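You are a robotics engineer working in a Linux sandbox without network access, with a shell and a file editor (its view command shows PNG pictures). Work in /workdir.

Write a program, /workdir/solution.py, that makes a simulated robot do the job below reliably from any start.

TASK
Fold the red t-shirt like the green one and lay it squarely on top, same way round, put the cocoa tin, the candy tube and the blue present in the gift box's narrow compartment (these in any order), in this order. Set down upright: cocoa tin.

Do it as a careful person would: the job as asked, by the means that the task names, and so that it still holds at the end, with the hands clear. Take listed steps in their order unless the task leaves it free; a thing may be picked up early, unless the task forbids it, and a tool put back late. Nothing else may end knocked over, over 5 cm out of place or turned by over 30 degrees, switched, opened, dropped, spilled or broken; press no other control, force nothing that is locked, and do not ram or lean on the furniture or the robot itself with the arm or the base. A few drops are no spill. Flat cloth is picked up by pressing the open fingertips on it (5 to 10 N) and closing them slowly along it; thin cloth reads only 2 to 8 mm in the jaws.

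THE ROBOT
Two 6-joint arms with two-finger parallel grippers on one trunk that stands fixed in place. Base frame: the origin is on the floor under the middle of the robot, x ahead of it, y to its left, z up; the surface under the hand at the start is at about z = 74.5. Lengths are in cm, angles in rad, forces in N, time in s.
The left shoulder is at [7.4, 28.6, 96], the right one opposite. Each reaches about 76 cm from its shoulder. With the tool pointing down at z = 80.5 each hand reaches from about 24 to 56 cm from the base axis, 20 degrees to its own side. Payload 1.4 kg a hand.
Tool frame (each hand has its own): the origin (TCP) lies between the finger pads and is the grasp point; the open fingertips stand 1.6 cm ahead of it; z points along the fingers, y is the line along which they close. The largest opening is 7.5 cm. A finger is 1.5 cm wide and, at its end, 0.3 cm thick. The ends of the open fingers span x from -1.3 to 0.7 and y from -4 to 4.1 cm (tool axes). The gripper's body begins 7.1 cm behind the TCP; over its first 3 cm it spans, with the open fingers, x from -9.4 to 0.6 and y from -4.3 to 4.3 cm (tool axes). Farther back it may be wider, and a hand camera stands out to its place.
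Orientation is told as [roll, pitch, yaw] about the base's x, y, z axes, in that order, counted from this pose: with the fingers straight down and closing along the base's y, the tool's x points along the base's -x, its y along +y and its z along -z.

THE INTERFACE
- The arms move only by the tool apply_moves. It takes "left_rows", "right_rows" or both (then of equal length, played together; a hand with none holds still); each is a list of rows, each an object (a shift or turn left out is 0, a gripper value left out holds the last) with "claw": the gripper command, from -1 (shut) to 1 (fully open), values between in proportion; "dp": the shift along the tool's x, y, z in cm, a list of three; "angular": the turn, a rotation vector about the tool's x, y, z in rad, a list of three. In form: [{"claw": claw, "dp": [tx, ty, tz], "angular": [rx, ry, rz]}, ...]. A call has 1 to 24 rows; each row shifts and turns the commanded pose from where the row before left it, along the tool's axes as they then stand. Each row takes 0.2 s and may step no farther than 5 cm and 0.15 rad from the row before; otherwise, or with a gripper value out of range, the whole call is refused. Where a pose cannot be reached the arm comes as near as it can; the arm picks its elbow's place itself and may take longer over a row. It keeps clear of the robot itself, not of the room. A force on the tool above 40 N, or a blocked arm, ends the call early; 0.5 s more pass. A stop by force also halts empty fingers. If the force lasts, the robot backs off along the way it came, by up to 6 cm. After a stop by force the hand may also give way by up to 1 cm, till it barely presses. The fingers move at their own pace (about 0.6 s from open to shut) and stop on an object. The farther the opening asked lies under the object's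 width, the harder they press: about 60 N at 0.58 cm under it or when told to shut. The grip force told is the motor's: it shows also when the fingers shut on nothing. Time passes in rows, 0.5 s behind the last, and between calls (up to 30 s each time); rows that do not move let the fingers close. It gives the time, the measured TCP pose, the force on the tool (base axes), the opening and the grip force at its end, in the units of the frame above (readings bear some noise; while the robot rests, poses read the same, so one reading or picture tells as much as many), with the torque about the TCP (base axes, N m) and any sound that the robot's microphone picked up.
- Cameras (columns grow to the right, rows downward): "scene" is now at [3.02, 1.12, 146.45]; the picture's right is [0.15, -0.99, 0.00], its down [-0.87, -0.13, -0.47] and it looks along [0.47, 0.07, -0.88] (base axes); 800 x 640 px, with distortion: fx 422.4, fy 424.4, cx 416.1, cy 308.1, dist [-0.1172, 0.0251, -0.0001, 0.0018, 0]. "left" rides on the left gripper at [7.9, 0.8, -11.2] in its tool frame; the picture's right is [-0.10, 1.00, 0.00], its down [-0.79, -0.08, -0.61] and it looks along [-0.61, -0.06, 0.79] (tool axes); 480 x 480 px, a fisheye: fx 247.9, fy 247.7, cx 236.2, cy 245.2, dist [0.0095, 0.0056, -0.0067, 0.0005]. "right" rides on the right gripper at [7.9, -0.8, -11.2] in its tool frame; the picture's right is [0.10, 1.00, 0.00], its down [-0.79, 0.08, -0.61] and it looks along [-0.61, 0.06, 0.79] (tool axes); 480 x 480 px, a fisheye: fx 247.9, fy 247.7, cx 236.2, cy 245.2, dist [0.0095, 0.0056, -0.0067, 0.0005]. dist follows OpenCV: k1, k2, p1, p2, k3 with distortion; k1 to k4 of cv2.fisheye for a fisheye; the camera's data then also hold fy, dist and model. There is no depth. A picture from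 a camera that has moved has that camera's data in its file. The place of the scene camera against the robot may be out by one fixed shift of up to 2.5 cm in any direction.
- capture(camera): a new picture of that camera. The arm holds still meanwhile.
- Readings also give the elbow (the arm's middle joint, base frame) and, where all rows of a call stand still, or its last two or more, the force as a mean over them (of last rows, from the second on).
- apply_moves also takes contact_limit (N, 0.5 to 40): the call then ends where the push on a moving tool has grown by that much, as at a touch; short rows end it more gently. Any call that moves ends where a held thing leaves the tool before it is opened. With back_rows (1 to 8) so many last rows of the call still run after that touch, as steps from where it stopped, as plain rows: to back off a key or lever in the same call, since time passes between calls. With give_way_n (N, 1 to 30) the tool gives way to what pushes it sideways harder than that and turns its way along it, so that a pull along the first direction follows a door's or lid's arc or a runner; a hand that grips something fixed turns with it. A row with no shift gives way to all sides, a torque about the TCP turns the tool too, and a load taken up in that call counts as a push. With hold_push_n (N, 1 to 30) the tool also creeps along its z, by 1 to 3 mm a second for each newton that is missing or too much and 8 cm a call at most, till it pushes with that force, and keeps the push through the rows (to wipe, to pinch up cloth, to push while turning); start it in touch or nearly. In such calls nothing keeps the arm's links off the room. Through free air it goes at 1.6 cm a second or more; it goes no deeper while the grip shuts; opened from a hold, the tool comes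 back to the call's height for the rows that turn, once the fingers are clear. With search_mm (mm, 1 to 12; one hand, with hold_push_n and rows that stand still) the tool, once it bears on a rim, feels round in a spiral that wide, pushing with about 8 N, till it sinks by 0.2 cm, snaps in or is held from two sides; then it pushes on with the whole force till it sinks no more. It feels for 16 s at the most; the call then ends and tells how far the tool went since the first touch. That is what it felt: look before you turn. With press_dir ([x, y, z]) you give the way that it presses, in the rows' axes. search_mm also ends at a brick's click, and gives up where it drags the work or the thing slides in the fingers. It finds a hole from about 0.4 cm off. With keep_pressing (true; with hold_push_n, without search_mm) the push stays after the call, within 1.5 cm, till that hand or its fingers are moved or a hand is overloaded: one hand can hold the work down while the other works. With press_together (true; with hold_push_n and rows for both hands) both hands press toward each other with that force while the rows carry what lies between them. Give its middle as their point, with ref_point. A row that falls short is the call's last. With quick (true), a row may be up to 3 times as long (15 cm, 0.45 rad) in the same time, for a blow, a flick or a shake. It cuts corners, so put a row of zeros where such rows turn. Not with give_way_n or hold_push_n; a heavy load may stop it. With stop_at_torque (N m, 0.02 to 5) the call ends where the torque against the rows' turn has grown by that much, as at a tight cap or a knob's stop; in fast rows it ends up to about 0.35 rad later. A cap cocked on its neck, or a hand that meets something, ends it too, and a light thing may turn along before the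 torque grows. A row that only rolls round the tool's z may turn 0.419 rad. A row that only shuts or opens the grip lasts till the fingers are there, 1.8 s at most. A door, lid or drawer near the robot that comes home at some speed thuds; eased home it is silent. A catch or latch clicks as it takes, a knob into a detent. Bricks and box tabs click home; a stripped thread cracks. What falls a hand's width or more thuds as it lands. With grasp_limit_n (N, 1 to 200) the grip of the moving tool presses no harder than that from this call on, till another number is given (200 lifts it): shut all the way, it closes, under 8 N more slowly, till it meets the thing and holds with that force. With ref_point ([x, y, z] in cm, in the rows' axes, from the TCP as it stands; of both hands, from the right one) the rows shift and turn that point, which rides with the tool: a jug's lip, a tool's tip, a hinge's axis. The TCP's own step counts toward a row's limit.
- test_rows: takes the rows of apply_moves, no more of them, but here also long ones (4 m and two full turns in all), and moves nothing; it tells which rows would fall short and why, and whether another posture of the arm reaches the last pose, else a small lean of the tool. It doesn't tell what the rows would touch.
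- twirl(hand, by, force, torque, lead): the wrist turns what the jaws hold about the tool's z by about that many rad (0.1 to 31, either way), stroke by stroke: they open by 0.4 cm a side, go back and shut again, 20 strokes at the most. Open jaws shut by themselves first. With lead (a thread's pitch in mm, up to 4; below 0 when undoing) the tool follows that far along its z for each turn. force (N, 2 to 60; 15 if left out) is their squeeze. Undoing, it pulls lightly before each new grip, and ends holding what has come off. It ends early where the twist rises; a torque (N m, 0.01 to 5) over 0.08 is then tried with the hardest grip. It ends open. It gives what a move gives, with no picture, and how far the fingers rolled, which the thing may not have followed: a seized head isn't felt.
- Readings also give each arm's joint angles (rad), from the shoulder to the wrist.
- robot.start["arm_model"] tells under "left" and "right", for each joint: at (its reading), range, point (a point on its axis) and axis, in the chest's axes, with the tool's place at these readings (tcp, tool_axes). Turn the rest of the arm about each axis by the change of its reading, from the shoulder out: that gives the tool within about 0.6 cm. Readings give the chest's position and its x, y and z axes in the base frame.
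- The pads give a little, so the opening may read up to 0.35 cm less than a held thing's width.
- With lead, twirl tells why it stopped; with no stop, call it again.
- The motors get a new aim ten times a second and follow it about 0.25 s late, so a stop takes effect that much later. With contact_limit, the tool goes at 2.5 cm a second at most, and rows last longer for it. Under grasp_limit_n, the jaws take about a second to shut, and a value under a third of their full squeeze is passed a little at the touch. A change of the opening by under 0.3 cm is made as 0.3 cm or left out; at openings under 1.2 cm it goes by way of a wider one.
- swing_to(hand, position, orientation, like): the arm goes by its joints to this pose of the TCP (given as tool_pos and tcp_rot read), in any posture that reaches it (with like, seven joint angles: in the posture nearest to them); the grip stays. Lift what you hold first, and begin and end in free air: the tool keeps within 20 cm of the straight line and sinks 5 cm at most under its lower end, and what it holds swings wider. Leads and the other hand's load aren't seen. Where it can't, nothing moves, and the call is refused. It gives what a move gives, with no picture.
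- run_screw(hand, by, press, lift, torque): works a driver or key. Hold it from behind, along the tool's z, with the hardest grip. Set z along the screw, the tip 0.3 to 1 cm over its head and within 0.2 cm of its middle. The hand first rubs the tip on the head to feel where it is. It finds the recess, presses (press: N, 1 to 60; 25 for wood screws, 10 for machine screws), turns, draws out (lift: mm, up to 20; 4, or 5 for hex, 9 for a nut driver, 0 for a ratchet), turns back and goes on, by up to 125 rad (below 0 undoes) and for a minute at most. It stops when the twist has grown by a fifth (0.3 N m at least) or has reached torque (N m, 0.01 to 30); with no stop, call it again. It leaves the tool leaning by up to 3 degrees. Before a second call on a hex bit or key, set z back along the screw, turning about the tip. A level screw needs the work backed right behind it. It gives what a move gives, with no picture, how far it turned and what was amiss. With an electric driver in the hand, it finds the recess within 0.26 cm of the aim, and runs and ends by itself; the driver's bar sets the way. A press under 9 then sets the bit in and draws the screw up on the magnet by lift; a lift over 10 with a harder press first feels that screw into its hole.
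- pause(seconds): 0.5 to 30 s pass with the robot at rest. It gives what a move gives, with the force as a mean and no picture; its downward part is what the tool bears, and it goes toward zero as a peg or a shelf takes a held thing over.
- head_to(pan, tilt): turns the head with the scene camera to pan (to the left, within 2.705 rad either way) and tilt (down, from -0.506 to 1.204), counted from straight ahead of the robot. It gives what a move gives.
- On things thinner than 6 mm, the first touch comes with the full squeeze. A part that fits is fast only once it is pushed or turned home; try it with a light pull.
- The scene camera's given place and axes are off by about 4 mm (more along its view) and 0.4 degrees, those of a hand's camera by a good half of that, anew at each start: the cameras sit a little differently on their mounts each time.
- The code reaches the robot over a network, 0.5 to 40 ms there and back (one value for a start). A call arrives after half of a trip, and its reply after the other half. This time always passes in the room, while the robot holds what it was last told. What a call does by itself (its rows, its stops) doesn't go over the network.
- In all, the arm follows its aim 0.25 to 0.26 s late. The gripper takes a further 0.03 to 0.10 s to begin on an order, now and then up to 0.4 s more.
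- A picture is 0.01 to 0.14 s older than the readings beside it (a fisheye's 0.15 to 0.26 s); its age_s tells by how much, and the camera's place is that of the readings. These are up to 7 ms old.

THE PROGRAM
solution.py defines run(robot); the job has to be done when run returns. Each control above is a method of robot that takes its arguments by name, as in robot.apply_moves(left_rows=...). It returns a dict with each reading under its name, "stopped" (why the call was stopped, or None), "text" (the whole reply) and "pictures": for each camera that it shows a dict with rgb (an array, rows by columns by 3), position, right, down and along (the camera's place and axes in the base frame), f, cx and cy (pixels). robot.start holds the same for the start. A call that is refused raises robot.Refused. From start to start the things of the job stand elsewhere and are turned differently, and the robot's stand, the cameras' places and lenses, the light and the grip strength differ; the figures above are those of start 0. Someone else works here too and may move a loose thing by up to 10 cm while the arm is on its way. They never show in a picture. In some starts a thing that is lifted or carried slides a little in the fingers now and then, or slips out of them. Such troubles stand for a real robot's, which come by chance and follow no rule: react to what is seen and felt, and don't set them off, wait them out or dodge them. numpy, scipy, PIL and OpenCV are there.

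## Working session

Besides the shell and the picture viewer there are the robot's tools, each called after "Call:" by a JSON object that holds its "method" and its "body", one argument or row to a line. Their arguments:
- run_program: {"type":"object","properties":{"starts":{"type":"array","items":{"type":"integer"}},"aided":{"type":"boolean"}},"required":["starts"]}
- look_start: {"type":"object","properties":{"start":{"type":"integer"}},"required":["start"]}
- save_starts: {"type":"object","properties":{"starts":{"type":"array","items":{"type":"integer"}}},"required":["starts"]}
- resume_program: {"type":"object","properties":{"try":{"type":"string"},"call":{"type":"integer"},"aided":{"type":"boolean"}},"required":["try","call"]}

Start 0 reads:
t: 0.0
left_tool_pos: [26.82, 5.74, 96.06]
left_tcp_rot: [-0.001, -0.016, -0.013]
left_force: [-0.2, 0.6, -0.6]
left_wrist_torque: [0.03, 0.03, 0.02]
left_width: 7.5
left_grip_force: 0.1
left_joint angles: [0.771, 0.29, 0.0, 1.567, 1.272, 1.58, 0.759]
left_elbow: [12.78, 23.39, 121.29]
right_tool_pos: [28.63, -27.07, 95.87]
right_tcp_rot: [0.012, 0.0, 0.007]
right_force: [0.1, -0.7, 0.1]
right_wrist_torque: [0.02, 0.01, 0.02]
right_width: 7.5
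right_grip_force: 0.0
right_joint angles: [0.101, 0.003, 0.0, 1.908, 1.23, 1.559, 0.094]
right_elbow: [8.09, -29.81, 122.41]
chest position: [0.01, 0.01, 96.0]
chest axes: [[1.0, 0.0, 0.0], [0.0, 1.0, 0.0], [0.0, 0.0, 1.0]]
head pan, tilt: [0.145, 1.077]
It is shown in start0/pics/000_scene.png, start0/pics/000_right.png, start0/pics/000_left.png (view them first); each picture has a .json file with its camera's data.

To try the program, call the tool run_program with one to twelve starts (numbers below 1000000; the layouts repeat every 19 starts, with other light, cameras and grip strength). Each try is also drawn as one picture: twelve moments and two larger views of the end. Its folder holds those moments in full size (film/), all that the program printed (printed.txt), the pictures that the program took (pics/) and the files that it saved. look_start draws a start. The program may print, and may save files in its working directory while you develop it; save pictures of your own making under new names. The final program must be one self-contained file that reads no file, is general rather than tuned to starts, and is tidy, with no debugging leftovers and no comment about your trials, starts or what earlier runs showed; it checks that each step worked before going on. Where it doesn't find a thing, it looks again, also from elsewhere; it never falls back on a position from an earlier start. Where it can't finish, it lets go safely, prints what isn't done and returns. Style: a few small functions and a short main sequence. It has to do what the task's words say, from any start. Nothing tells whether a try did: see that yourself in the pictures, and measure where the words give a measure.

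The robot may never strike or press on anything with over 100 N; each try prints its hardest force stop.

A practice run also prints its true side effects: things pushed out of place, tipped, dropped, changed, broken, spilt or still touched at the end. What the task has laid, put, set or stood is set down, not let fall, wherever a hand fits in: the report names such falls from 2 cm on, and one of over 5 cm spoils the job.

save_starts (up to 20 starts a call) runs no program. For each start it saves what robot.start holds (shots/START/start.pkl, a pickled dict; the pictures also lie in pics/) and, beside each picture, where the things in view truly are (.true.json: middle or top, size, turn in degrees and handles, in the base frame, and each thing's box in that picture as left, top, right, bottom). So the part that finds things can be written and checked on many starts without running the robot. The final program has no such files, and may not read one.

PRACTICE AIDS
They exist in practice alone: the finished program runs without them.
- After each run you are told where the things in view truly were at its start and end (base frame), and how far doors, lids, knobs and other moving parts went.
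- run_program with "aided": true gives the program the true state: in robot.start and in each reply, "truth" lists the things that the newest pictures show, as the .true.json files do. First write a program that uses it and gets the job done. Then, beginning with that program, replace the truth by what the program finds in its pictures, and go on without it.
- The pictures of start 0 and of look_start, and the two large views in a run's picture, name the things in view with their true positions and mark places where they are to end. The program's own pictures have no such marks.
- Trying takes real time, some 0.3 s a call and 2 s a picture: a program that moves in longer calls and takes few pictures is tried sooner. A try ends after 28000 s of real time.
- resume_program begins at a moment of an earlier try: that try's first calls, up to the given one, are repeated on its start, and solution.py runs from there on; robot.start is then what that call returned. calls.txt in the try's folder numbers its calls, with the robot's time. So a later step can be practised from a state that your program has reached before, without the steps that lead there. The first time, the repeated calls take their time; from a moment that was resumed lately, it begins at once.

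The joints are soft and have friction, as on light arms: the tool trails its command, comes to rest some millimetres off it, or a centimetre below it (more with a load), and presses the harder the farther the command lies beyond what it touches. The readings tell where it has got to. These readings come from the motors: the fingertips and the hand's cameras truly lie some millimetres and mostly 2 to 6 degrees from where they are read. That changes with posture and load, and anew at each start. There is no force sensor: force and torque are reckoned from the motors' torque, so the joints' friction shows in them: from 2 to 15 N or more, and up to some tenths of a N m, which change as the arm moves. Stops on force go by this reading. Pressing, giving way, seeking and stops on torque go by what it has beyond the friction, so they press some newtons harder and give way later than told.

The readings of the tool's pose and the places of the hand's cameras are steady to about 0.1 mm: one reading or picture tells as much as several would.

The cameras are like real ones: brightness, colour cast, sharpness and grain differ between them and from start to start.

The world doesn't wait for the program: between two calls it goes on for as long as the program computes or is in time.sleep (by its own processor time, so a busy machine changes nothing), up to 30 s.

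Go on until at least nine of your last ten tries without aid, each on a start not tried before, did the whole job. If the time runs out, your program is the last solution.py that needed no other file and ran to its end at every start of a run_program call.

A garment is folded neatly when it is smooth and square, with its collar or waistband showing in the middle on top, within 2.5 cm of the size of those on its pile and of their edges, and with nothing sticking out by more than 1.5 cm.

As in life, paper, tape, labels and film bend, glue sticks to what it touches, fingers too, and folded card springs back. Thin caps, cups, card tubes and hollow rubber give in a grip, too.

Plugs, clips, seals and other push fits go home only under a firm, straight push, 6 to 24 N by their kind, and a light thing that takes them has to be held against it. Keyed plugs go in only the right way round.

```bash
cd /workdir; ls -laR . | head -50; cat start0/pics/*.json; nproc; free -g; python3 -c "import numpy, scipy, cv2, PIL; print(numpy.__version__, scipy.__version__, cv2.__version__, PIL.__version__)"; python3 --version; pip list 2>/dev/null
```

```text
.:
total 16
drwxr-xr-x  4 agent agent 4096 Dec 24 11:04 .
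drwxr-xr-x 22 root  root  4096 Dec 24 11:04 ..
drwxr-xr-x  2 agent agent 4096 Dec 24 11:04 pics
drwxr-xr-x  3 agent agent 4096 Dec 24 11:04 start0

./pics:
total 8
drwxr-xr-x 2 agent agent 4096 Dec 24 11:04 .
drwxr-xr-x 4 agent agent 4096 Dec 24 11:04 ..

./start0:
total 12
drwxr-xr-x 3 agent agent 4096 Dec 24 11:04 .
drwxr-xr-x 4 agent agent 4096 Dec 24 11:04 ..
drwxr-xr-x 2 agent agent 4096 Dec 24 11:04 pics

./start0/pics:
total 1168
drwxr-xr-x 2 agent agent   4096 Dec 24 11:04 .
drwxr-xr-x 3 agent agent   4096 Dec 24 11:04 ..
-rw-r--r-- 1 agent agent    271 Jan  1  1970 000_left.json
-rw-r--r-- 1 agent agent 288290 Jan  1  1970 000_left.png
-rw-r--r-- 1 agent agent    273 Jan  1  1970 000_right.json
-rw-r--r-- 1 agent agent 284978 Jan  1  1970 000_right.png
-rw-r--r-- 1 agent agent    273 Jan  1  1970 000_scene.json
-rw-r--r-- 1 agent agent 597534 Jan  1  1970 000_scene.png
{"position": [18.78, 6.63, 107.16], "right": [0.1087, 0.9941, 0.0001], "down": [0.777, -0.0849, 0.6238], "along": [0.6201, -0.0677, -0.7816], "f": 247.9, "cx": 236.2, "cy": 245.2, "fy": 247.7, "dist": [0.0095, 0.0056, -0.0067, 0.0005], "model": "fisheye", "age_s": 0.234}{"position": [20.71, -28.21, 107.07], "right": [-0.1052, 0.9944, 0.0129], "down": [0.7871, 0.0753, 0.6123], "along": [0.6079, 0.0745, -0.7905], "f": 247.9, "cx": 236.2, "cy": 245.2, "fy": 247.7, "dist": [0.0095, 0.0056, -0.0067, 0.0005], "model": "fisheye", "age_s": 0.232}{"position": [3.02, 1.12, 146.45], "right": [0.1452, -0.9894, 0.0], "down": [-0.8712, -0.1278, -0.4739], "along": [0.4689, 0.0688, -0.8806], "f": 422.4, "cx": 416.1, "cy": 308.1, "fy": 424.4, "dist": [-0.1172, 0.0251, -0.0001, 0.0018, 0], "model": "radial", "age_s": 0.016}2
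               total        used        free      shared  buff/cache   available
Mem:               3           0           3           0           0           3
Swap:              0           0           0
2.3.5 1.16.1 4.12.0 12.3.0
Python 3.13.15
```

View /workdir/start0/pics/000_scene.png

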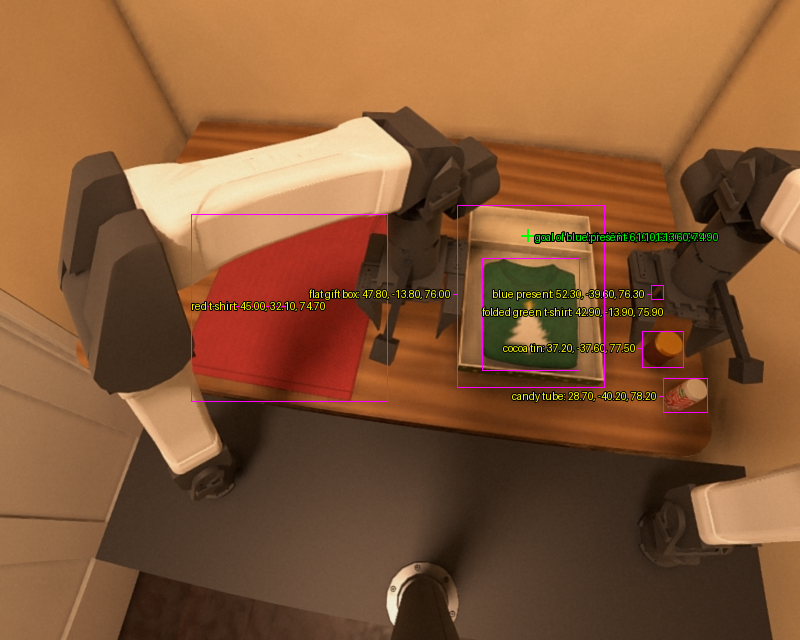

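View /workdir/start0/pics/000_left.png

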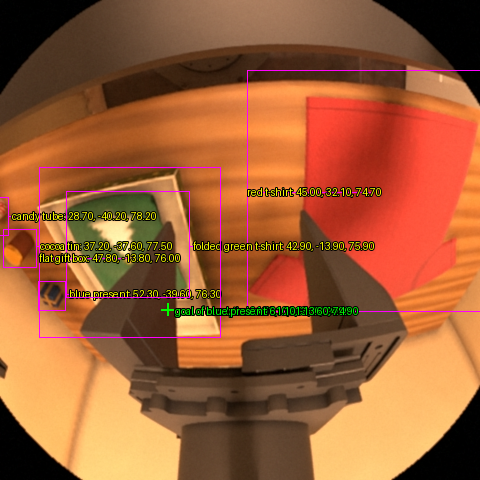

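View /workdir/start0/pics/000_right.png

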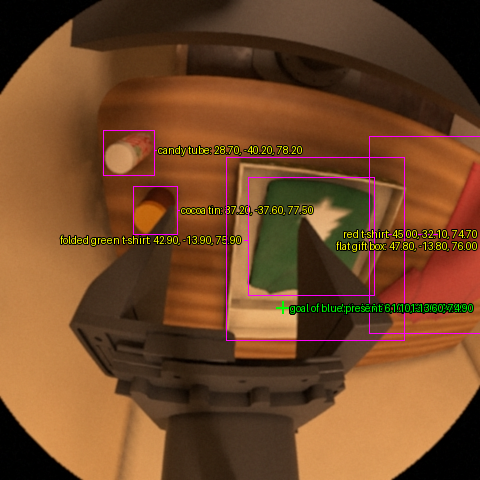

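Call:
{"method": "save_starts", "body": {
  "starts": [0,1,2,3,4,5,6,7,8,9,10,11,12,13,14,15,16,17,18]
}}

```text
shots/0: start.pkl, pics/000_scene.true.json, pics/000_right.true.json, pics/000_left.true.json
shots/1: start.pkl, pics/000_scene.true.json, pics/000_right.true.json, pics/000_left.true.json
shots/2: start.pkl, pics/000_scene.true.json, pics/000_right.true.json, pics/000_left.true.json
shots/3: start.pkl, pics/000_scene.true.json, pics/000_right.true.json, pics/000_left.true.json
shots/4: start.pkl, pics/000_scene.true.json, pics/000_right.true.json, pics/000_left.true.json
shots/5: start.pkl, pics/000_scene.true.json, pics/000_right.true.json, pics/000_left.true.json
shots/6: start.pkl, pics/000_scene.true.json, pics/000_right.true.json, pics/000_left.true.json
shots/7: start.pkl, pics/000_scene.true.json, pics/000_right.true.json, pics/000_left.true.json
shots/8: start.pkl, pics/000_scene.true.json, pics/000_right.true.json, pics/000_left.true.json
shots/9: start.pkl, pics/000_scene.true.json, pics/000_right.true.json, pics/000_left.true.json
shots/10: start.pkl, pics/000_scene.true.json, pics/000_right.true.json, pics/000_left.true.json
shots/11: start.pkl, pics/000_scene.true.json, pics/000_right.true.json, pics/000_left.true.json
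shots/12: start.pkl, pics/000_scene.true.json, pics/000_right.true.json, pics/000_left.true.json
shots/13: start.pkl, pics/000_scene.true.json, pics/000_right.true.json, pics/000_left.true.json
shots/14: start.pkl, pics/000_scene.true.json, pics/000_right.true.json, pics/000_left.true.json
shots/15: start.pkl, pics/000_scene.true.json, pics/000_right.true.json, pics/000_left.true.json
shots/16: start.pkl, pics/000_scene.true.json, pics/000_right.true.json, pics/000_left.true.json
shots/17: start.pkl, pics/000_scene.true.json, pics/000_right.true.json, pics/000_left.true.json
shots/18: start.pkl, pics/000_scene.true.json, pics/000_right.true.json, pics/000_left.true.json
```

```bash
cd /workdir; ls -R shots/0; cat shots/0/pics/000_scene.true.json; echo; python3 -c "
import pickle
d=pickle.load(open('shots/0/start.pkl','rb'))
for k,v in d.items():
    if k=='pictures':
        for c,p in v.items(): print(c,{a:(b if a!='rgb' else b.shape) for a,b in p.items()})
    else: print(k,':',v)
"
```

```text
shots/0:
pics
start.pkl

shots/0/pics:
000_left.json
000_left.png
000_left.true.json
000_right.json
000_right.png
000_right.true.json
000_scene.json
000_scene.png
000_scene.true.json
{"time_s": 0.0, "things": [{"name": "red t-shirt", "centre": [45.0, 32.1, 74.7], "corners": [[56.9, 57.1, 74.8], [22.1, 49.1, 74.7], [21.6, 15.8, 74.7], [56.1, 6.7, 74.8]], "top_z": 75.4, "own_corners": [[21.6, 15.8, 74.7], [22.1, 49.1, 74.7], [56.9, 57.1, 74.8], [56.1, 6.7, 74.8]], "lies_open": 1.0, "neck": [65.3, 31.8, 74.7], "box": [191, 214, 387, 401]}, {"name": "cocoa tin", "centre": [37.2, -37.6, 77.5], "size": [4.6, 4.6, 6.0], "yaw": -13.0, "tilt": 0, "foot_top_z": [74.5, 80.5], "box": [642, 331, 683, 367]}, {"name": "gift box's narrow compartment", "top": [61.1, -13.6, 74.9], "size": [23.8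, 8.5], "yaw": -89.0}, {"name": "candy tube", "centre": [28.7, -40.2, 78.2], "size": [3.6, 3.6, 7.5], "yaw": 169.0, "tilt": 0, "foot_top_z": [74.5, 82.0], "box": [663, 378, 707, 412]}, {"name": "blue present", "centre": [52.3, -39.6, 76.3], "size": [4.2, 4.2, 3.6], "yaw": -17.0, "tilt": 0, "foot_top_z": [74.5, 78.1], "box": [651, 285, 663, 299]}, {"name": "folded green t-shirt", "centre": [42.9, -13.9, 75.9], "size": [18.9, 22.9, 2.1], "yaw": -89.0, "tilt": 0, "foot_top_z": [74.9, 77.0], "box": [482, 258, 579, 370]}, {"name": "flat gift box", "centre": [47.8, -13.8, 76.0], "size": [25.0, 36.0, 3.0], "yaw": -89.0, "tilt": 0, "foot_top_z": [74.5, 77.5], "box": [457, 205, 604, 387]}]}
stopped : None
text : t: 0.0
left_tool_pos: [26.82, 5.74, 96.06]
left_tcp_rot: [-0.001, -0.016, -0.013]
left_force: [-0.2, 0.6, -0.6]
left_wrist_torque: [0.03, 0.03, 0.02]
left_width: 7.5
left_grip_force: 0.1
left_joint angles: [0.771, 0.29, 0.0, 1.567, 1.272, 1.58, 0.759]
left_elbow: [12.78, 23.39, 121.29]
right_tool_pos: [28.63, -27.07, 95.87]
right_tcp_rot: [0.012, 0.0, 0.007]
right_force: [0.1, -0.7, 0.1]
right_wrist_torque: [0.02, 0.01, 0.02]
right_width: 7.5
right_grip_force: 0.0
right_joint angles: [0.101, 0.003, 0.0, 1.908, 1.23, 1.559, 0.094]
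right_elbow: [8.09, -29.81, 122.41]
chest position: [0.01, 0.01, 96.0]
chest axes: [[1.0, 0.0, 0.0], [0.0, 1.0, 0.0], [0.0, 0.0, 1.0]]
head pan, tilt: [0.145, 1.077]
t : 0.0
left_tool_pos : [26.82, 5.74, 96.06]
left_tcp_rot : [-0.001, -0.016, -0.013]
left_force : [-0.2, 0.6, -0.6]
left_wrist_torque : [0.03, 0.03, 0.02]
left_width : 7.5
left_grip_force : 0.1
left_joint angles : [0.771, 0.29, 0.0, 1.567, 1.272, 1.58, 0.759]
left_elbow : [12.78, 23.39, 121.29]
right_tool_pos : [28.63, -27.07, 95.87]
right_tcp_rot : [0.012, 0.0, 0.007]
right_force : [0.1, -0.7, 0.1]
right_wrist_torque : [0.02, 0.01, 0.02]
right_width : 7.5
right_grip_force : 0.0
right_joint angles : [0.101, 0.003, 0.0, 1.908, 1.23, 1.559, 0.094]
right_elbow : [8.09, -29.81, 122.41]
chest position : [0.01, 0.01, 96.0]
chest axes : [[1.0, 0.0, 0.0], [0.0, 1.0, 0.0], [0.0, 0.0, 1.0]]
head pan, tilt : [0.145, 1.077]
scene {'position': array([  3.02,   1.12, 146.45]), 'right': array([ 0.1452, -0.9894,  0.    ]), 'down': array([-0.8712, -0.1278, -0.4739]), 'along': array([ 0.4689,  0.0688, -0.8806]), 'f': 422.4, 'cx': 416.1, 'cy': 308.1, 'fy': 424.4, 'dist': array([-1.172e-01,  2.510e-02, -1.000e-04,  1.800e-03,  0.000e+00]), 'model': 'radial', 'age_s': 0.016, 'rgb': (640, 800, 3)}
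right {'position': array([ 20.71, -28.21, 107.07]), 'right': array([-0.1052,  0.9944,  0.0129]), 'down': array([0.7871, 0.0753, 0.6123]), 'along': array([ 0.6079,  0.0745, -0.7905]), 'f': 247.9, 'cx': 236.2, 'cy': 245.2, 'fy': 247.7, 'dist': array([ 0.0095,  0.0056, -0.0067,  0.0005]), 'model': 'fisheye', 'age_s': 0.232, 'rgb': (480, 480, 3)}
left {'position': array([ 18.78,   6.63, 107.16]), 'right': array([1.087e-01, 9.941e-01, 1.000e-04]), 'down': array([ 0.777 , -0.0849,  0.6238]), 'along': array([ 0.6201, -0.0677, -0.7816]), 'f': 247.9, 'cx': 236.2, 'cy': 245.2, 'fy': 247.7, 'dist': array([ 0.0095,  0.0056, -0.0067,  0.0005]), 'model': 'fisheye', 'age_s': 0.234, 'rgb': (480, 480, 3)}
arm_model : {'left': {'at': [0.77144, 0.28885, 0.0, 1.56748, 1.27217, 1.58005, 0.75939], 'range': [[-2.58309, 3.01942], [-1.53589, 2.05949], [0.0, 0.0], [0.03491, 3.05433], [-1.53589, 1.53589], [0.03491, 3.10669], [-2.05949, 2.05949]], 'point': [[6.0, 30.0, -4.09], [7.43, 28.6, 0.0], [7.43, 28.6, 0.0], [12.82, 23.36, 25.31], [30.89, 5.79, 24.16], [33.79, 2.97, 16.81], [31.02, 5.72, 13.23]], 'axis': [[0.0, 0.0, -1.0], [0.6972, 0.7169, 0.0], [0.0, 0.0, 0.0], [0.6972, 0.7169, 0.0], [0.6972, 0.7169, 0.0], [0.7168, -0.6971, 0.013], [-0.0157, 0.0024, 0.9999]], 'slides': [False, False, False, False, False, False, False], 'tcp': [26.82, 5.74, 0.06], 'tool_axes': [[-0.9998, 0.012, -0.0158], [0.012, 0.9999, -0.0022], [0.0157, -0.0024, -0.9999]]}, 'right': {'at': [0.10088, 0.00279, 0.0, 1.90764, 1.23011, 1.55928, 0.09407], 'range': [[-2.58309, 3.01942], [-1.53589, 2.05949], [0.0, 0.0], [0.03491, 3.05433], [-1.53589, 1.53589], [0.03491, 3.10669], [-2.05949, 2.05949]], 'point': [[6.0, -30.0, -4.09], [7.99, -29.8, 0.0], [7.99, -29.8, 0.0], [8.06, -29.79, 26.4], [33.03, -27.26, 23.9], [36.97, -26.87,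 16.5], [33.04, -27.22, 12.97]], 'axis': [[0.0, 0.0, 1.0], [-0.1007, 0.9949, 0.0], [0.0, 0.0, 0.0], [-0.1007, 0.9949, 0.0], [-0.1007, 0.9949, 0.0], [-0.9949, -0.1007, -0.001], [-0.0001, 0.0115, -0.9999]], 'slides': [False, False, False, False, False, False, False], 'tcp': [28.64, -27.1, -0.13], 'tool_axes': [[-1.0, -0.0067, 0.0001], [-0.0067, 0.9999, 0.0115], [-0.0001, 0.0115, -0.9999]]}}
```

```bash
cd /workdir; mkdir -p v; python3 -c "
import cv2, numpy as np
ims=[cv2.imread(f'shots/{i}/pics/000_scene.png') for i in range(19)]
for i,im in enumerate(ims): cv2.putText(im,str(i),(20,50),0,1.5,(255,255,255),3)
ims.append(ims[0]*0)
for k in range(2):
    s=[cv2.resize(m,(533,427),interpolation=cv2.INTER_AREA) for m in ims[k*9:k*9+9]]
    cv2.imwrite(f'v/m{k}.png',np.vstack([np.hstack(s[r*3:r*3+3]) for r in range(3)]))
"
```

```text
(no output)
```

View /workdir/v/m0.png

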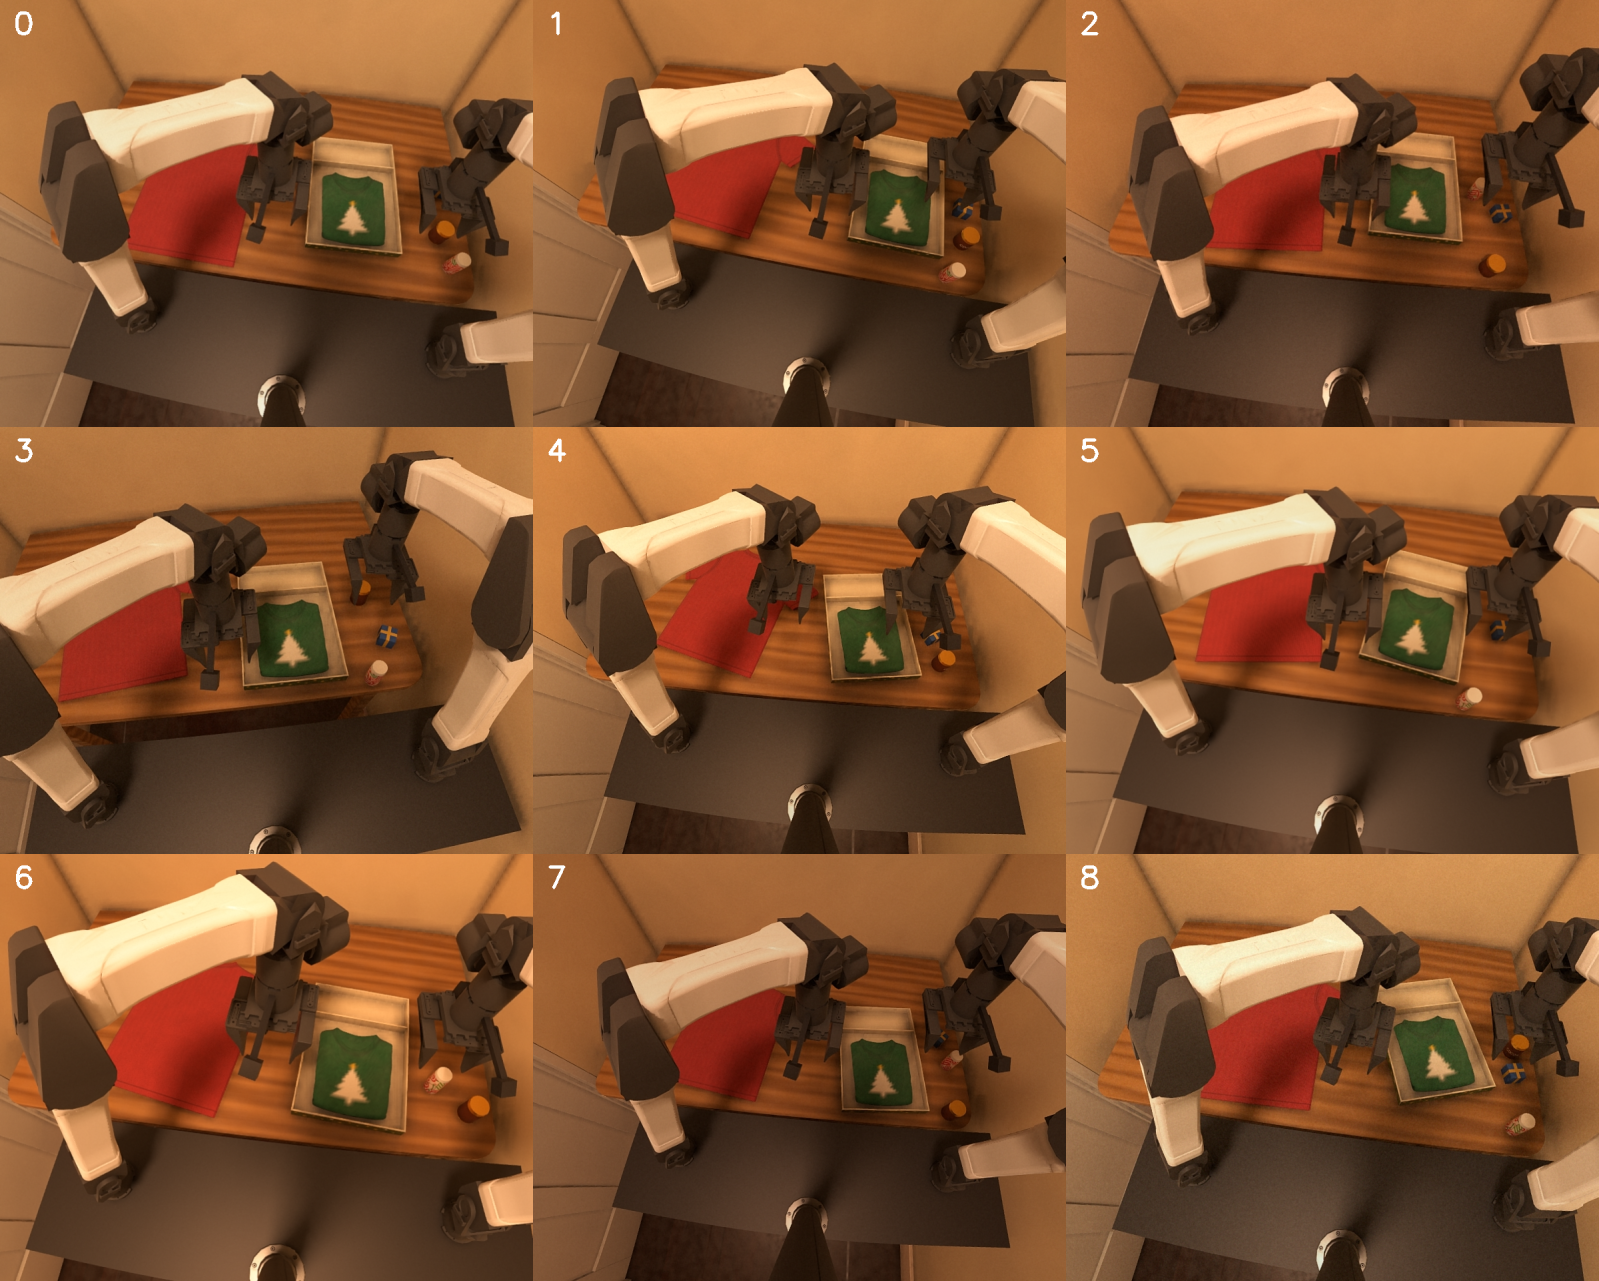

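View /workdir/v/m1.png

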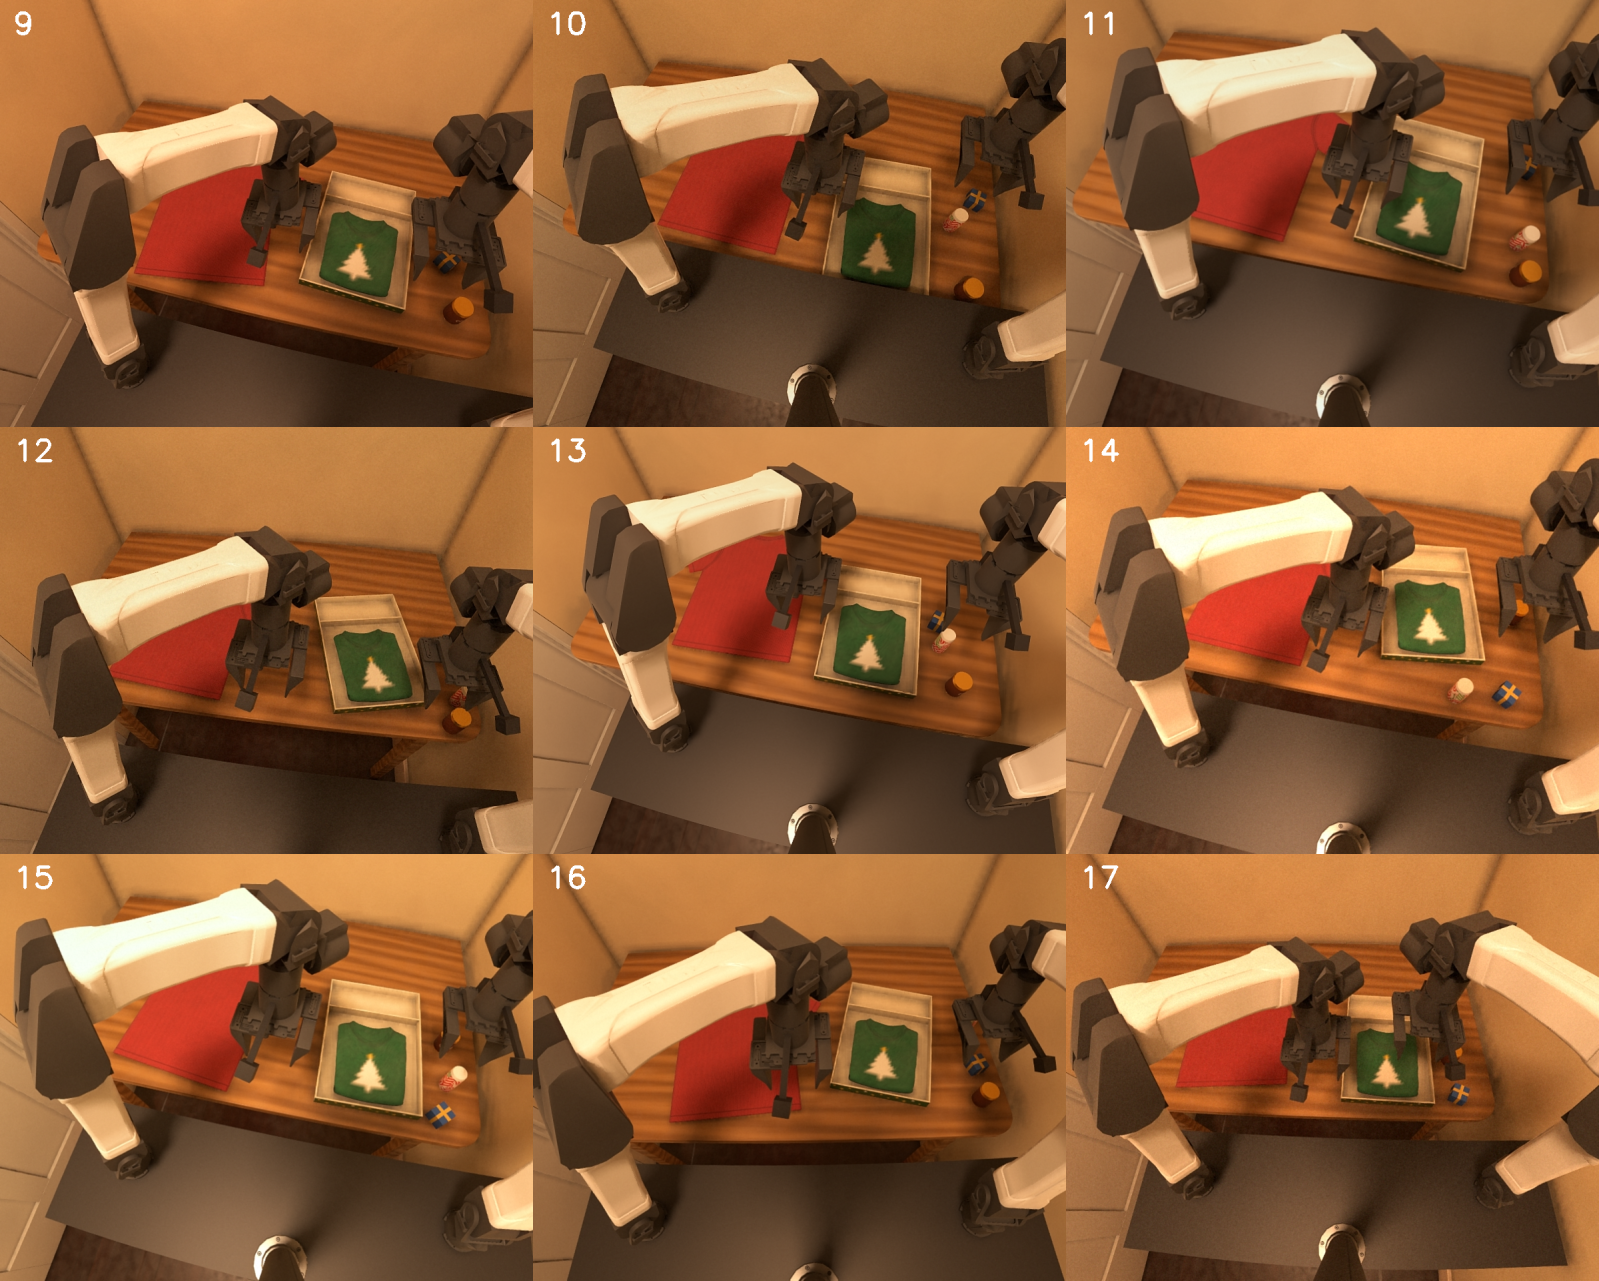

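```bash
cd /workdir; python3 -c "
import json,pickle
for i in range(19):
    T={}
    for c in ['left','right','scene']:
        for t in json.load(open(f'shots/{i}/pics/000_{c}.true.json'))['things']: T[t['name']]=t
    d=pickle.load(open(f'shots/{i}/start.pkl','rb'))
    print('==',i,d['left_tool_pos'],d['right_tool_pos'],d['head pan, tilt'],d['chest position'],d['pictures']['scene']['position'])
    for n,t in sorted(T.items()):
        if 'red' in n: print('  ',n,t['centre'],t['own_corners'],t['neck'],t['top_z'])
        else: print('  ',n[:14],t.get('centre',t.get('top')),t['size'],t['yaw'])
"
```

```text
== 0 [26.82, 5.74, 96.06] [28.63, -27.07, 95.87] [0.145, 1.077] [0.01, 0.01, 96.0] [  3.02   1.12 146.45]
   blue present [52.3, -39.6, 76.3] [4.2, 4.2, 3.6] -17.0
   candy tube [28.7, -40.2, 78.2] [3.6, 3.6, 7.5] 169.0
   cocoa tin [37.2, -37.6, 77.5] [4.6, 4.6, 6.0] -13.0
   flat gift box [47.8, -13.8, 76.0] [25.0, 36.0, 3.0] -89.0
   folded green t [42.9, -13.9, 75.9] [18.9, 22.9, 2.1] -89.0
   gift box's nar [61.1, -13.6, 74.9] [23.8, 8.5] -89.0
   red t-shirt [45.0, 32.1, 74.7] [[21.6, 15.8, 74.7], [22.1, 49.1, 74.7], [56.9, 57.1, 74.8], [56.1, 6.7, 74.8]] [65.3, 31.8, 74.7] 75.4
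== 1 [27.21, 2.28, 96.08] [32.9, -21.77, 95.88] [0.194, 1.117] [-0.01, -0.0, 96.0] [  2.61   1.41 146.15]
   blue present [43.1, -35.5, 76.3] [4.2, 4.2, 3.6] 79.0
   candy tube [23.4, -30.9, 78.2] [3.6, 3.6, 7.5] -173.0
   cocoa tin [33.6, -35.4, 77.5] [4.6, 4.6, 6.0] -82.0
   flat gift box [46.2, -17.4, 76.0] [25.0, 36.0, 3.0] -92.0
   folded green t [41.3, -17.3, 75.9] [18.9, 22.9, 2.1] -92.0
   gift box's nar [59.4, -17.8, 74.9] [23.8, 8.5] -92.0
   red t-shirt [48.6, 35.6, 74.7] [[23.9, 21.3, 74.7], [27.2, 54.5, 74.7], [62.5, 59.6, 74.8], [57.6, 9.4, 74.8]] [68.8, 33.7, 74.7] 75.3
== 2 [27.27, 1.72, 96.07] [28.97, -26.85, 102.14] [0.084, 1.087] [-0.01, 0.0, 96.0] [  2.99   0.63 146.38]
   blue present [40.3, -40.6, 76.3] [4.2, 4.2, 3.6] -173.0
   candy tube [46.5, -33.8, 78.2] [3.6, 3.6, 7.5] -74.0
   cocoa tin [24.4, -34.9, 77.5] [4.6, 4.6, 6.0] 16.0
   flat gift box [49.0, -16.2, 76.0] [25.0, 36.0, 3.0] -92.0
   folded green t [44.1, -16.1, 75.9] [18.9, 22.9, 2.1] -93.0
   gift box's nar [62.3, -16.7, 74.9] [23.8, 8.5] -92.0
   red t-shirt [47.9, 26.8, 74.7] [[25.9, 8.7, 74.7], [23.7, 42.0, 74.7], [57.7, 52.8, 74.8], [61.0, 2.4, 74.8]] [68.1, 28.1, 74.7] 75.3
== 3 [26.73, 4.59, 96.12] [36.52, -24.86, 95.96] [-0.119, 1.052] [-0.02, 0.0, 95.98] [  3.28  -0.94 146.64]
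   blue present [37.7, -34.1, 76.3] [4.2, 4.2, 3.6] -26.0
   candy tube [27.5, -27.6, 78.2] [3.6, 3.6, 7.5] -157.0
   cocoa tin [51.3, -30.1, 77.5] [4.6, 4.6, 6.0] 14.0
   flat gift box [46.3, -9.2, 76.0] [25.0, 36.0, 3.0] -91.0
   folded green t [41.4, -9.1, 75.9] [18.9, 22.9, 2.1] -91.0
   gift box's nar [59.5, -9.4, 74.9] [23.8, 8.5] -91.0
   red t-shirt [54.9, 36.4, 74.7] [[33.8, 17.2, 74.7], [30.0, 50.3, 74.7], [63.5, 62.7, 74.8], [69.2, 12.6, 74.8]] [75.1, 38.7, 74.7] 75.3
== 4 [32.37, 9.37, 95.92] [28.62, -17.04, 99.59] [0.079, 1.086] [-0.01, -0.01, 96.01] [  3.01   0.59 146.39]
   blue present [40.7, -33.5, 76.3] [4.2, 4.2, 3.6] 26.0
   candy tube [55.7, -35.7, 78.2] [3.6, 3.6, 7.5] 23.0
   cocoa tin [32.0, -35.2, 77.5] [4.6, 4.6, 6.0] -40.0
   flat gift box [43.9, -14.0, 76.0] [25.0, 36.0, 3.0] -83.0
   folded green t [39.0, -14.7, 75.9] [18.9, 22.9, 2.1] -84.0
   gift box's nar [57.0, -12.5, 74.9] [23.8, 8.5] -83.0
   red t-shirt [50.6, 29.2, 74.7] [[24.0, 18.9, 74.7], [32.3, 51.1, 74.7], [68.0, 50.8, 74.8], [55.4, 2.0, 74.8]] [70.2, 24.2, 74.7] 75.5
== 5 [27.14, 4.23, 95.65] [30.72, -24.48, 95.86] [0.126, 1.114] [-0.0, 0.0, 95.99] [  2.71   0.92 146.18]
   blue present [42.7, -37.9, 76.3] [4.2, 4.2, 3.6] -86.0
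   candy tube [22.4, -26.8, 78.2] [3.6, 3.6, 7.5] 59.0
   cocoa tin [51.7, -40.6, 77.5] [4.6, 4.6, 6.0] -66.0
   flat gift box [46.5, -15.9, 76.0] [25.0, 36.0, 3.0] -100.0
   folded green t [41.6, -15.0, 75.9] [18.9, 22.9, 2.1] -101.0
   gift box's nar [59.5, -18.3, 74.9] [23.8, 8.5] -100.0
   red t-shirt [49.6, 28.3, 74.7] [[28.8, 8.8, 74.7], [24.5, 41.8, 74.7], [57.8, 54.8, 74.8], [64.2, 4.7, 74.8]] [69.7, 30.9, 74.7] 75.4
== 6 [27.02, 4.13, 99.35] [30.37, -25.22, 95.86] [0.113, 1.103] [-0.0, -0.0, 95.98] [  2.83   0.85 146.25]
   blue present [51.0, -41.0, 76.3] [4.2, 4.2, 3.6] -109.0
   candy tube [35.6, -32.3, 78.2] [3.6, 3.6, 7.5] 63.0
   cocoa tin [29.7, -40.2, 77.5] [4.6, 4.6, 6.0] 3.0
   flat gift box [42.3, -13.7, 76.0] [25.0, 36.0, 3.0] -95.0
   folded green t [37.4, -13.3, 75.9] [18.9, 22.9, 2.1] -96.0
   gift box's nar [55.5, -14.9, 74.9] [23.8, 8.5] -95.0
   red t-shirt [48.3, 29.6, 74.7] [[22.6, 17.3, 74.7], [28.5, 50.1, 74.7], [64.1, 52.4, 74.8], [55.1, 2.7, 74.8]] [68.3, 26.0, 74.7] 75.3
== 7 [27.18, 3.11, 98.61] [29.78, -26.01, 101.16] [0.079, 1.103] [0.0, -0.01, 96.0] [  2.84   0.59 146.25]
   blue present [48.9, -38.9, 76.3] [4.2, 4.2, 3.6] -140.0
   candy tube [39.7, -40.9, 78.2] [3.6, 3.6, 7.5] 132.0
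   cocoa tin [24.0, -39.3, 77.5] [4.6, 4.6, 6.0] 88.0
   flat gift box [40.7, -18.7, 76.0] [25.0, 36.0, 3.0] -87.0
   folded green t [35.8, -19.1, 75.9] [18.9, 22.9, 2.1] -87.0
   gift box's nar [54.0, -17.9, 74.9] [23.8, 8.5] -87.0
   red t-shirt [47.9, 31.0, 74.7] [[22.7, 17.7, 74.7], [27.2, 50.7, 74.7], [62.7, 54.5, 74.8], [55.9, 4.5, 74.8]] [68.0, 28.3, 74.7] 75.3
== 8 [27.2, 2.23, 96.14] [33.41, -28.79, 95.83] [0.129, 1.087] [-0.01, -0.0, 96.01] [  2.95   0.98 146.37]
   blue present [40.2, -39.4, 76.3] [4.2, 4.2, 3.6] -79.0
   candy tube [25.7, -38.3, 78.2] [3.6, 3.6, 7.5] 20.0
   cocoa tin [47.7, -40.4, 77.5] [4.6, 4.6, 6.0] -120.0
   flat gift box [49.1, -16.6, 76.0] [25.0, 36.0, 3.0] -73.0
   folded green t [44.4, -18.1, 75.9] [18.9, 22.9, 2.1] -74.0
   gift box's nar [61.8, -12.8, 74.9] [23.8, 8.5] -73.0
   red t-shirt [46.8, 29.0, 74.7] [[24.1, 11.7, 74.7], [23.2, 45.0, 74.7], [57.6, 54.6, 74.8], [59.0, 4.1, 74.8]] [67.1, 29.6, 74.7] 75.3
== 9 [32.25, 8.98, 95.95] [27.97, -18.02, 101.98] [0.234, 0.934] [0.01, 0.0, 95.99] [  4.08   2.06 147.64]
   blue present [47.0, -31.7, 76.3] [4.2, 4.2, 3.6] 43.0
   candy tube [54.4, -32.6, 78.2] [3.6, 3.6, 7.5] 80.0
   cocoa tin [33.7, -32.9, 77.5] [4.6, 4.6, 6.0] -52.0
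   flat gift box [50.8, -10.1, 76.0] [25.0, 36.0, 3.0] -95.0
   folded green t [45.9, -9.7, 75.9] [18.9, 22.9, 2.1] -96.0
   gift box's nar [64.0, -11.3, 74.9] [23.8, 8.5] -95.0
   red t-shirt [52.1, 31.6, 74.7] [[31.5, 11.9, 74.7], [26.9, 44.9, 74.7], [60.0, 58.1, 74.8], [66.9, 8.2, 74.8]] [72.2, 34.4, 74.7] 75.3
== 10 [26.43, 5.91, 96.1] [35.04, -23.82, 99.25] [0.204, 1.119] [-0.02, -0.0, 96.01] [  2.57   1.48 146.13]
   blue present [46.2, -35.1, 76.3] [4.2, 4.2, 3.6] -108.0
   candy tube [37.9, -28.5, 78.2] [3.6, 3.6, 7.5] 172.0
   cocoa tin [21.1, -32.1, 77.5] [4.6, 4.6, 6.0] 86.0
   flat gift box [35.0, -10.1, 76.0] [25.0, 36.0, 3.0] -89.0
   folded green t [30.1, -10.2, 75.9] [18.9, 22.9, 2.1] -90.0
   gift box's nar [48.3, -9.9, 74.9] [23.8, 8.5] -89.0
   red t-shirt [45.0, 30.3, 74.7] [[21.3, 14.4, 74.7], [22.5, 47.7, 74.7], [57.4, 55.1, 74.8], [55.6, 4.7, 74.8]] [65.3, 29.6, 74.7] 75.3
== 11 [27.18, 3.38, 96.13] [34.09, -26.15, 95.89] [0.201, 1.131] [-0.03, 0.01, 96.01] [  2.46   1.44 146.05]
   blue present [53.6, -36.7, 76.3] [4.2, 4.2, 3.6] -22.0
   candy tube [32.9, -34.2, 78.2] [3.6, 3.6, 7.5] -83.0
   cocoa tin [25.0, -34.4, 77.5] [4.6, 4.6, 6.0] 103.0
   flat gift box [43.2, -11.0, 76.0] [25.0, 36.0, 3.0] -97.0
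   folded green t [38.3, -10.5, 75.9] [18.9, 22.9, 2.1] -97.0
   gift box's nar [56.3, -12.6, 74.9] [23.8, 8.5] -97.0
   red t-shirt [47.8, 33.8, 74.7] [[23.4, 19.2, 74.7], [26.1, 52.3, 74.7], [61.3, 58.0, 74.8], [57.2, 7.8, 74.8]] [68.0, 32.2, 74.7] 75.5
== 12 [26.69, 4.95, 98.49] [28.47, -27.28, 95.81] [0.124, 0.937] [0.01, -0.0, 96.0] [  4.23   1.09 147.61]
   blue present [53.7, -40.6, 76.3] [4.2, 4.2, 3.6] 122.0
   candy tube [39.5, -41.2, 78.2] [3.6, 3.6, 7.5] 111.0
   cocoa tin [33.1, -38.5, 77.5] [4.6, 4.6, 6.0] 88.0
   flat gift box [53.2, -18.1, 76.0] [25.0, 36.0, 3.0] -79.0
   folded green t [48.4, -19.1, 75.9] [18.9, 22.9, 2.1] -79.0
   gift box's nar [66.2, -15.6, 74.9] [23.8, 8.5] -79.0
   red t-shirt [57.6, 34.0, 74.7] [[33.2, 19.3, 74.7], [35.8, 52.5, 74.7], [71.0, 58.3, 74.8], [67.1, 8.0, 74.8]] [77.8, 32.5, 74.7] 75.4
== 13 [31.84, 8.99, 96.05] [32.8, -21.96, 98.72] [0.185, 1.079] [-0.0, 0.01, 96.02] [  2.97   1.42 146.45]
   blue present [48.4, -25.4, 76.3] [4.2, 4.2, 3.6] -111.0
   candy tube [41.5, -25.8, 78.2] [3.6, 3.6, 7.5] -18.0
   cocoa tin [30.6, -29.6, 77.5] [4.6, 4.6, 6.0] -38.0
   flat gift box [44.4, -7.3, 76.0] [25.0, 36.0, 3.0] -91.0
   folded green t [39.5, -7.3, 75.9] [18.9, 22.9, 2.1] -92.0
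   gift box's nar [57.6, -7.7, 74.9] [23.8, 8.5] -91.0
   red t-shirt [52.5, 29.9, 74.7] [[29.9, 12.5, 74.7], [28.8, 45.8, 74.7], [63.2, 55.5, 74.8], [64.8, 5.1, 74.8]] [72.8, 30.6, 74.7] 75.3
== 14 [26.65, 6.21, 96.02] [32.02, -23.17, 101.46] [0.19, 1.065] [0.01, 0.0, 95.99] [  3.09   1.49 146.55]
   blue present [31.1, -31.9, 76.3] [4.2, 4.2, 3.6] -124.0
   candy tube [29.4, -20.3, 78.2] [3.6, 3.6, 7.5] 56.0
   cocoa tin [53.6, -35.0, 77.5] [4.6, 4.6, 6.0] 94.0
   flat gift box [54.9, -12.1, 76.0] [25.0, 36.0, 3.0] -83.0
   folded green t [50.0, -12.7, 75.9] [18.9, 22.9, 2.1] -84.0
   gift box's nar [68.0, -10.5, 74.9] [23.8, 8.5] -83.0
   red t-shirt [54.1, 32.3, 74.7] [[30.1, 16.9, 74.7], [31.9, 50.1, 74.7], [66.9, 56.8, 74.8], [64.2, 6.4, 74.8]] [74.4, 31.2, 74.7] 75.3
== 15 [26.27, 7.77, 98.49] [34.8, -26.39, 95.89] [0.209, 1.089] [0.0, -0.01, 96.0] [  2.84   1.58 146.36]
   blue present [30.5, -30.9, 76.3] [4.2, 4.2, 3.6] 41.0
   candy tube [39.4, -33.3, 78.2] [3.6, 3.6, 7.5] 152.0
   cocoa tin [50.7, -32.7, 77.5] [4.6, 4.6, 6.0] -89.0
   flat gift box [46.9, -13.6, 76.0] [25.0, 36.0, 3.0] -89.0
   folded green t [42.0, -13.7, 75.9] [18.9, 22.9, 2.1] -90.0
   gift box's nar [60.1, -13.5, 74.9] [23.8, 8.5] -89.0
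   red t-shirt [52.0, 33.0, 74.7] [[26.9, 19.5, 74.7], [31.2, 52.5, 74.7], [66.6, 56.6, 74.8], [60.1, 6.5, 74.8]] [72.1, 30.4, 74.7] 75.4
== 16 [27.14, 3.39, 99.43] [33.7, -34.66, 95.86] [-0.01, 1.018] [0.01, 0.0, 96.01] [ 3.6300e+00 -9.0000e-02  1.4692e+02]
   blue present [43.4, -45.0, 76.3] [4.2, 4.2, 3.6] -163.0
   candy tube [56.2, -45.7, 78.2] [3.6, 3.6, 7.5] -141.0
   cocoa tin [33.8, -44.0, 77.5] [4.6, 4.6, 6.0] 58.0
   flat gift box [52.7, -21.4, 76.0] [25.0, 36.0, 3.0] -104.0
   folded green t [47.9, -20.2, 75.9] [18.9, 22.9, 2.1] -104.0
   gift box's nar [65.6, -24.5, 74.9] [23.8, 8.5] -104.0
   red t-shirt [53.6, 21.2, 74.7] [[32.2, 2.3, 74.7], [28.9, 35.4, 74.7], [62.5, 47.4, 74.8], [67.5, -2.8, 74.8]] [73.8, 23.2, 74.7] 75.3
== 17 [26.73, 5.89, 96.01] [29.77, -14.81, 99.45] [0.03, 1.058] [-0.02, -0.02, 96.0] [  3.28   0.24 146.6 ]
   blue present [31.0, -30.8, 76.3] [4.2, 4.2, 3.6] -25.0
   candy tube [54.2, -30.5, 78.2] [3.6, 3.6, 7.5] -54.0
   cocoa tin [42.6, -30.1, 77.5] [4.6, 4.6, 6.0] 56.0
   flat gift box [46.4, -11.7, 76.0] [25.0, 36.0, 3.0] -92.0
   folded green t [41.5, -11.6, 75.9] [18.9, 22.9, 2.1] -92.0
   gift box's nar [59.6, -12.2, 74.9] [23.8, 8.5] -92.0
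   red t-shirt [55.4, 35.1, 74.7] [[33.5, 16.9, 74.7], [31.1, 50.1, 74.7], [65.1, 61.1, 74.8], [68.7, 10.8, 74.8]] [75.6, 36.6, 74.7] 75.3
== 18 [26.85, 2.02, 99.05] [27.63, -28.26, 95.82] [0.007, 0.998] [-0.01, -0.0, 96.0] [3.7900e+00 6.0000e-02 1.4708e+02]
   blue present [54.8, -41.1, 76.3] [4.2, 4.2, 3.6] -81.0
   candy tube [50.0, -49.2, 78.2] [3.6, 3.6, 7.5] -130.0
   cocoa tin [42.4, -45.2, 77.5] [4.6, 4.6, 6.0] -66.0
   flat gift box [54.7, -19.4, 76.0] [25.0, 36.0, 3.0] -84.0
   folded green t [49.9, -20.0, 75.9] [18.9, 22.9, 2.1] -84.0
   gift box's nar [67.9, -18.0, 74.9] [23.8, 8.5] -84.0
   red t-shirt [56.5, 22.1, 74.7] [[31.6, 8.2, 74.7], [35.4, 41.3, 74.7], [70.8, 45.9, 74.8], [65.1, -4.2, 74.8]] [76.7, 19.8, 74.7] 75.3
```

```bash
cd /workdir
cat > solution.py <<'E'
import numpy as np
from scipy.spatial.transform import Rotation as Rot
R0=np.diag([-1.,1,-1])
def rmat(rpy): return Rot.from_euler('xyz',rpy).as_matrix()@R0
def rows_to(p,R,q,S,claw=None):
    rv=Rot.from_matrix(R.T@S).as_rotvec()
    n=int(max(1,np.ceil(np.linalg.norm(q-p)/3),np.ceil(np.linalg.norm(rv)/0.14)))
    rows=[]
    for i in range(n):
        rows.append({'dp':list(R.T@((q-p)/n)),'angular':list(rv/n)})
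        R=R@Rot.from_rotvec(rv/n).as_matrix()
    return rows
def run(robot):
    s=robot.start
    def show(r):
        print(r['text']); print('pics',list(r['pictures']), 'keys', [k for k in r])
    p=np.array(s['left_tool_pos']);R=rmat(s['left_tcp_rot'])
    r=robot.apply_moves(left_rows=rows_to(p,R,np.array([25,45,105.]),rmat([0,0,0.6])));show(r)
    r=robot.apply_moves(left_rows=[{}]);show(r)
    r=robot.apply_moves(left_rows=[{}]);show(r)
    p=np.array(r['left_tool_pos']);R=rmat(r['left_tcp_rot'])
    r=robot.apply_moves(left_rows=rows_to(p,R,np.array([14,55,105.]),rmat([0,0,1.2])));show(r)
    r=robot.head_to(pan=0.5,tilt=1.0);show(r)
    r=robot.capture(camera='scene');show(r)
    r=robot.head_to(pan=0.1,tilt=1.0)
    r=robot.capture(camera='scene')
    print(robot.test_rows(left_rows=[{'dp':[-80,0,0]}]))
    p=np.array(r.get('left_tool_pos',[14,55,105]));R=rmat(r.get('left_tcp_rot',[0,0,1.2]))
    r=robot.apply_moves(left_rows=rows_to(p,R,np.array([55,32,98.]),rmat([0,-0.1,0])));show(r)
    r=robot.capture(camera='left')
    print(dir(robot))
E
```

```text
(no output)
```

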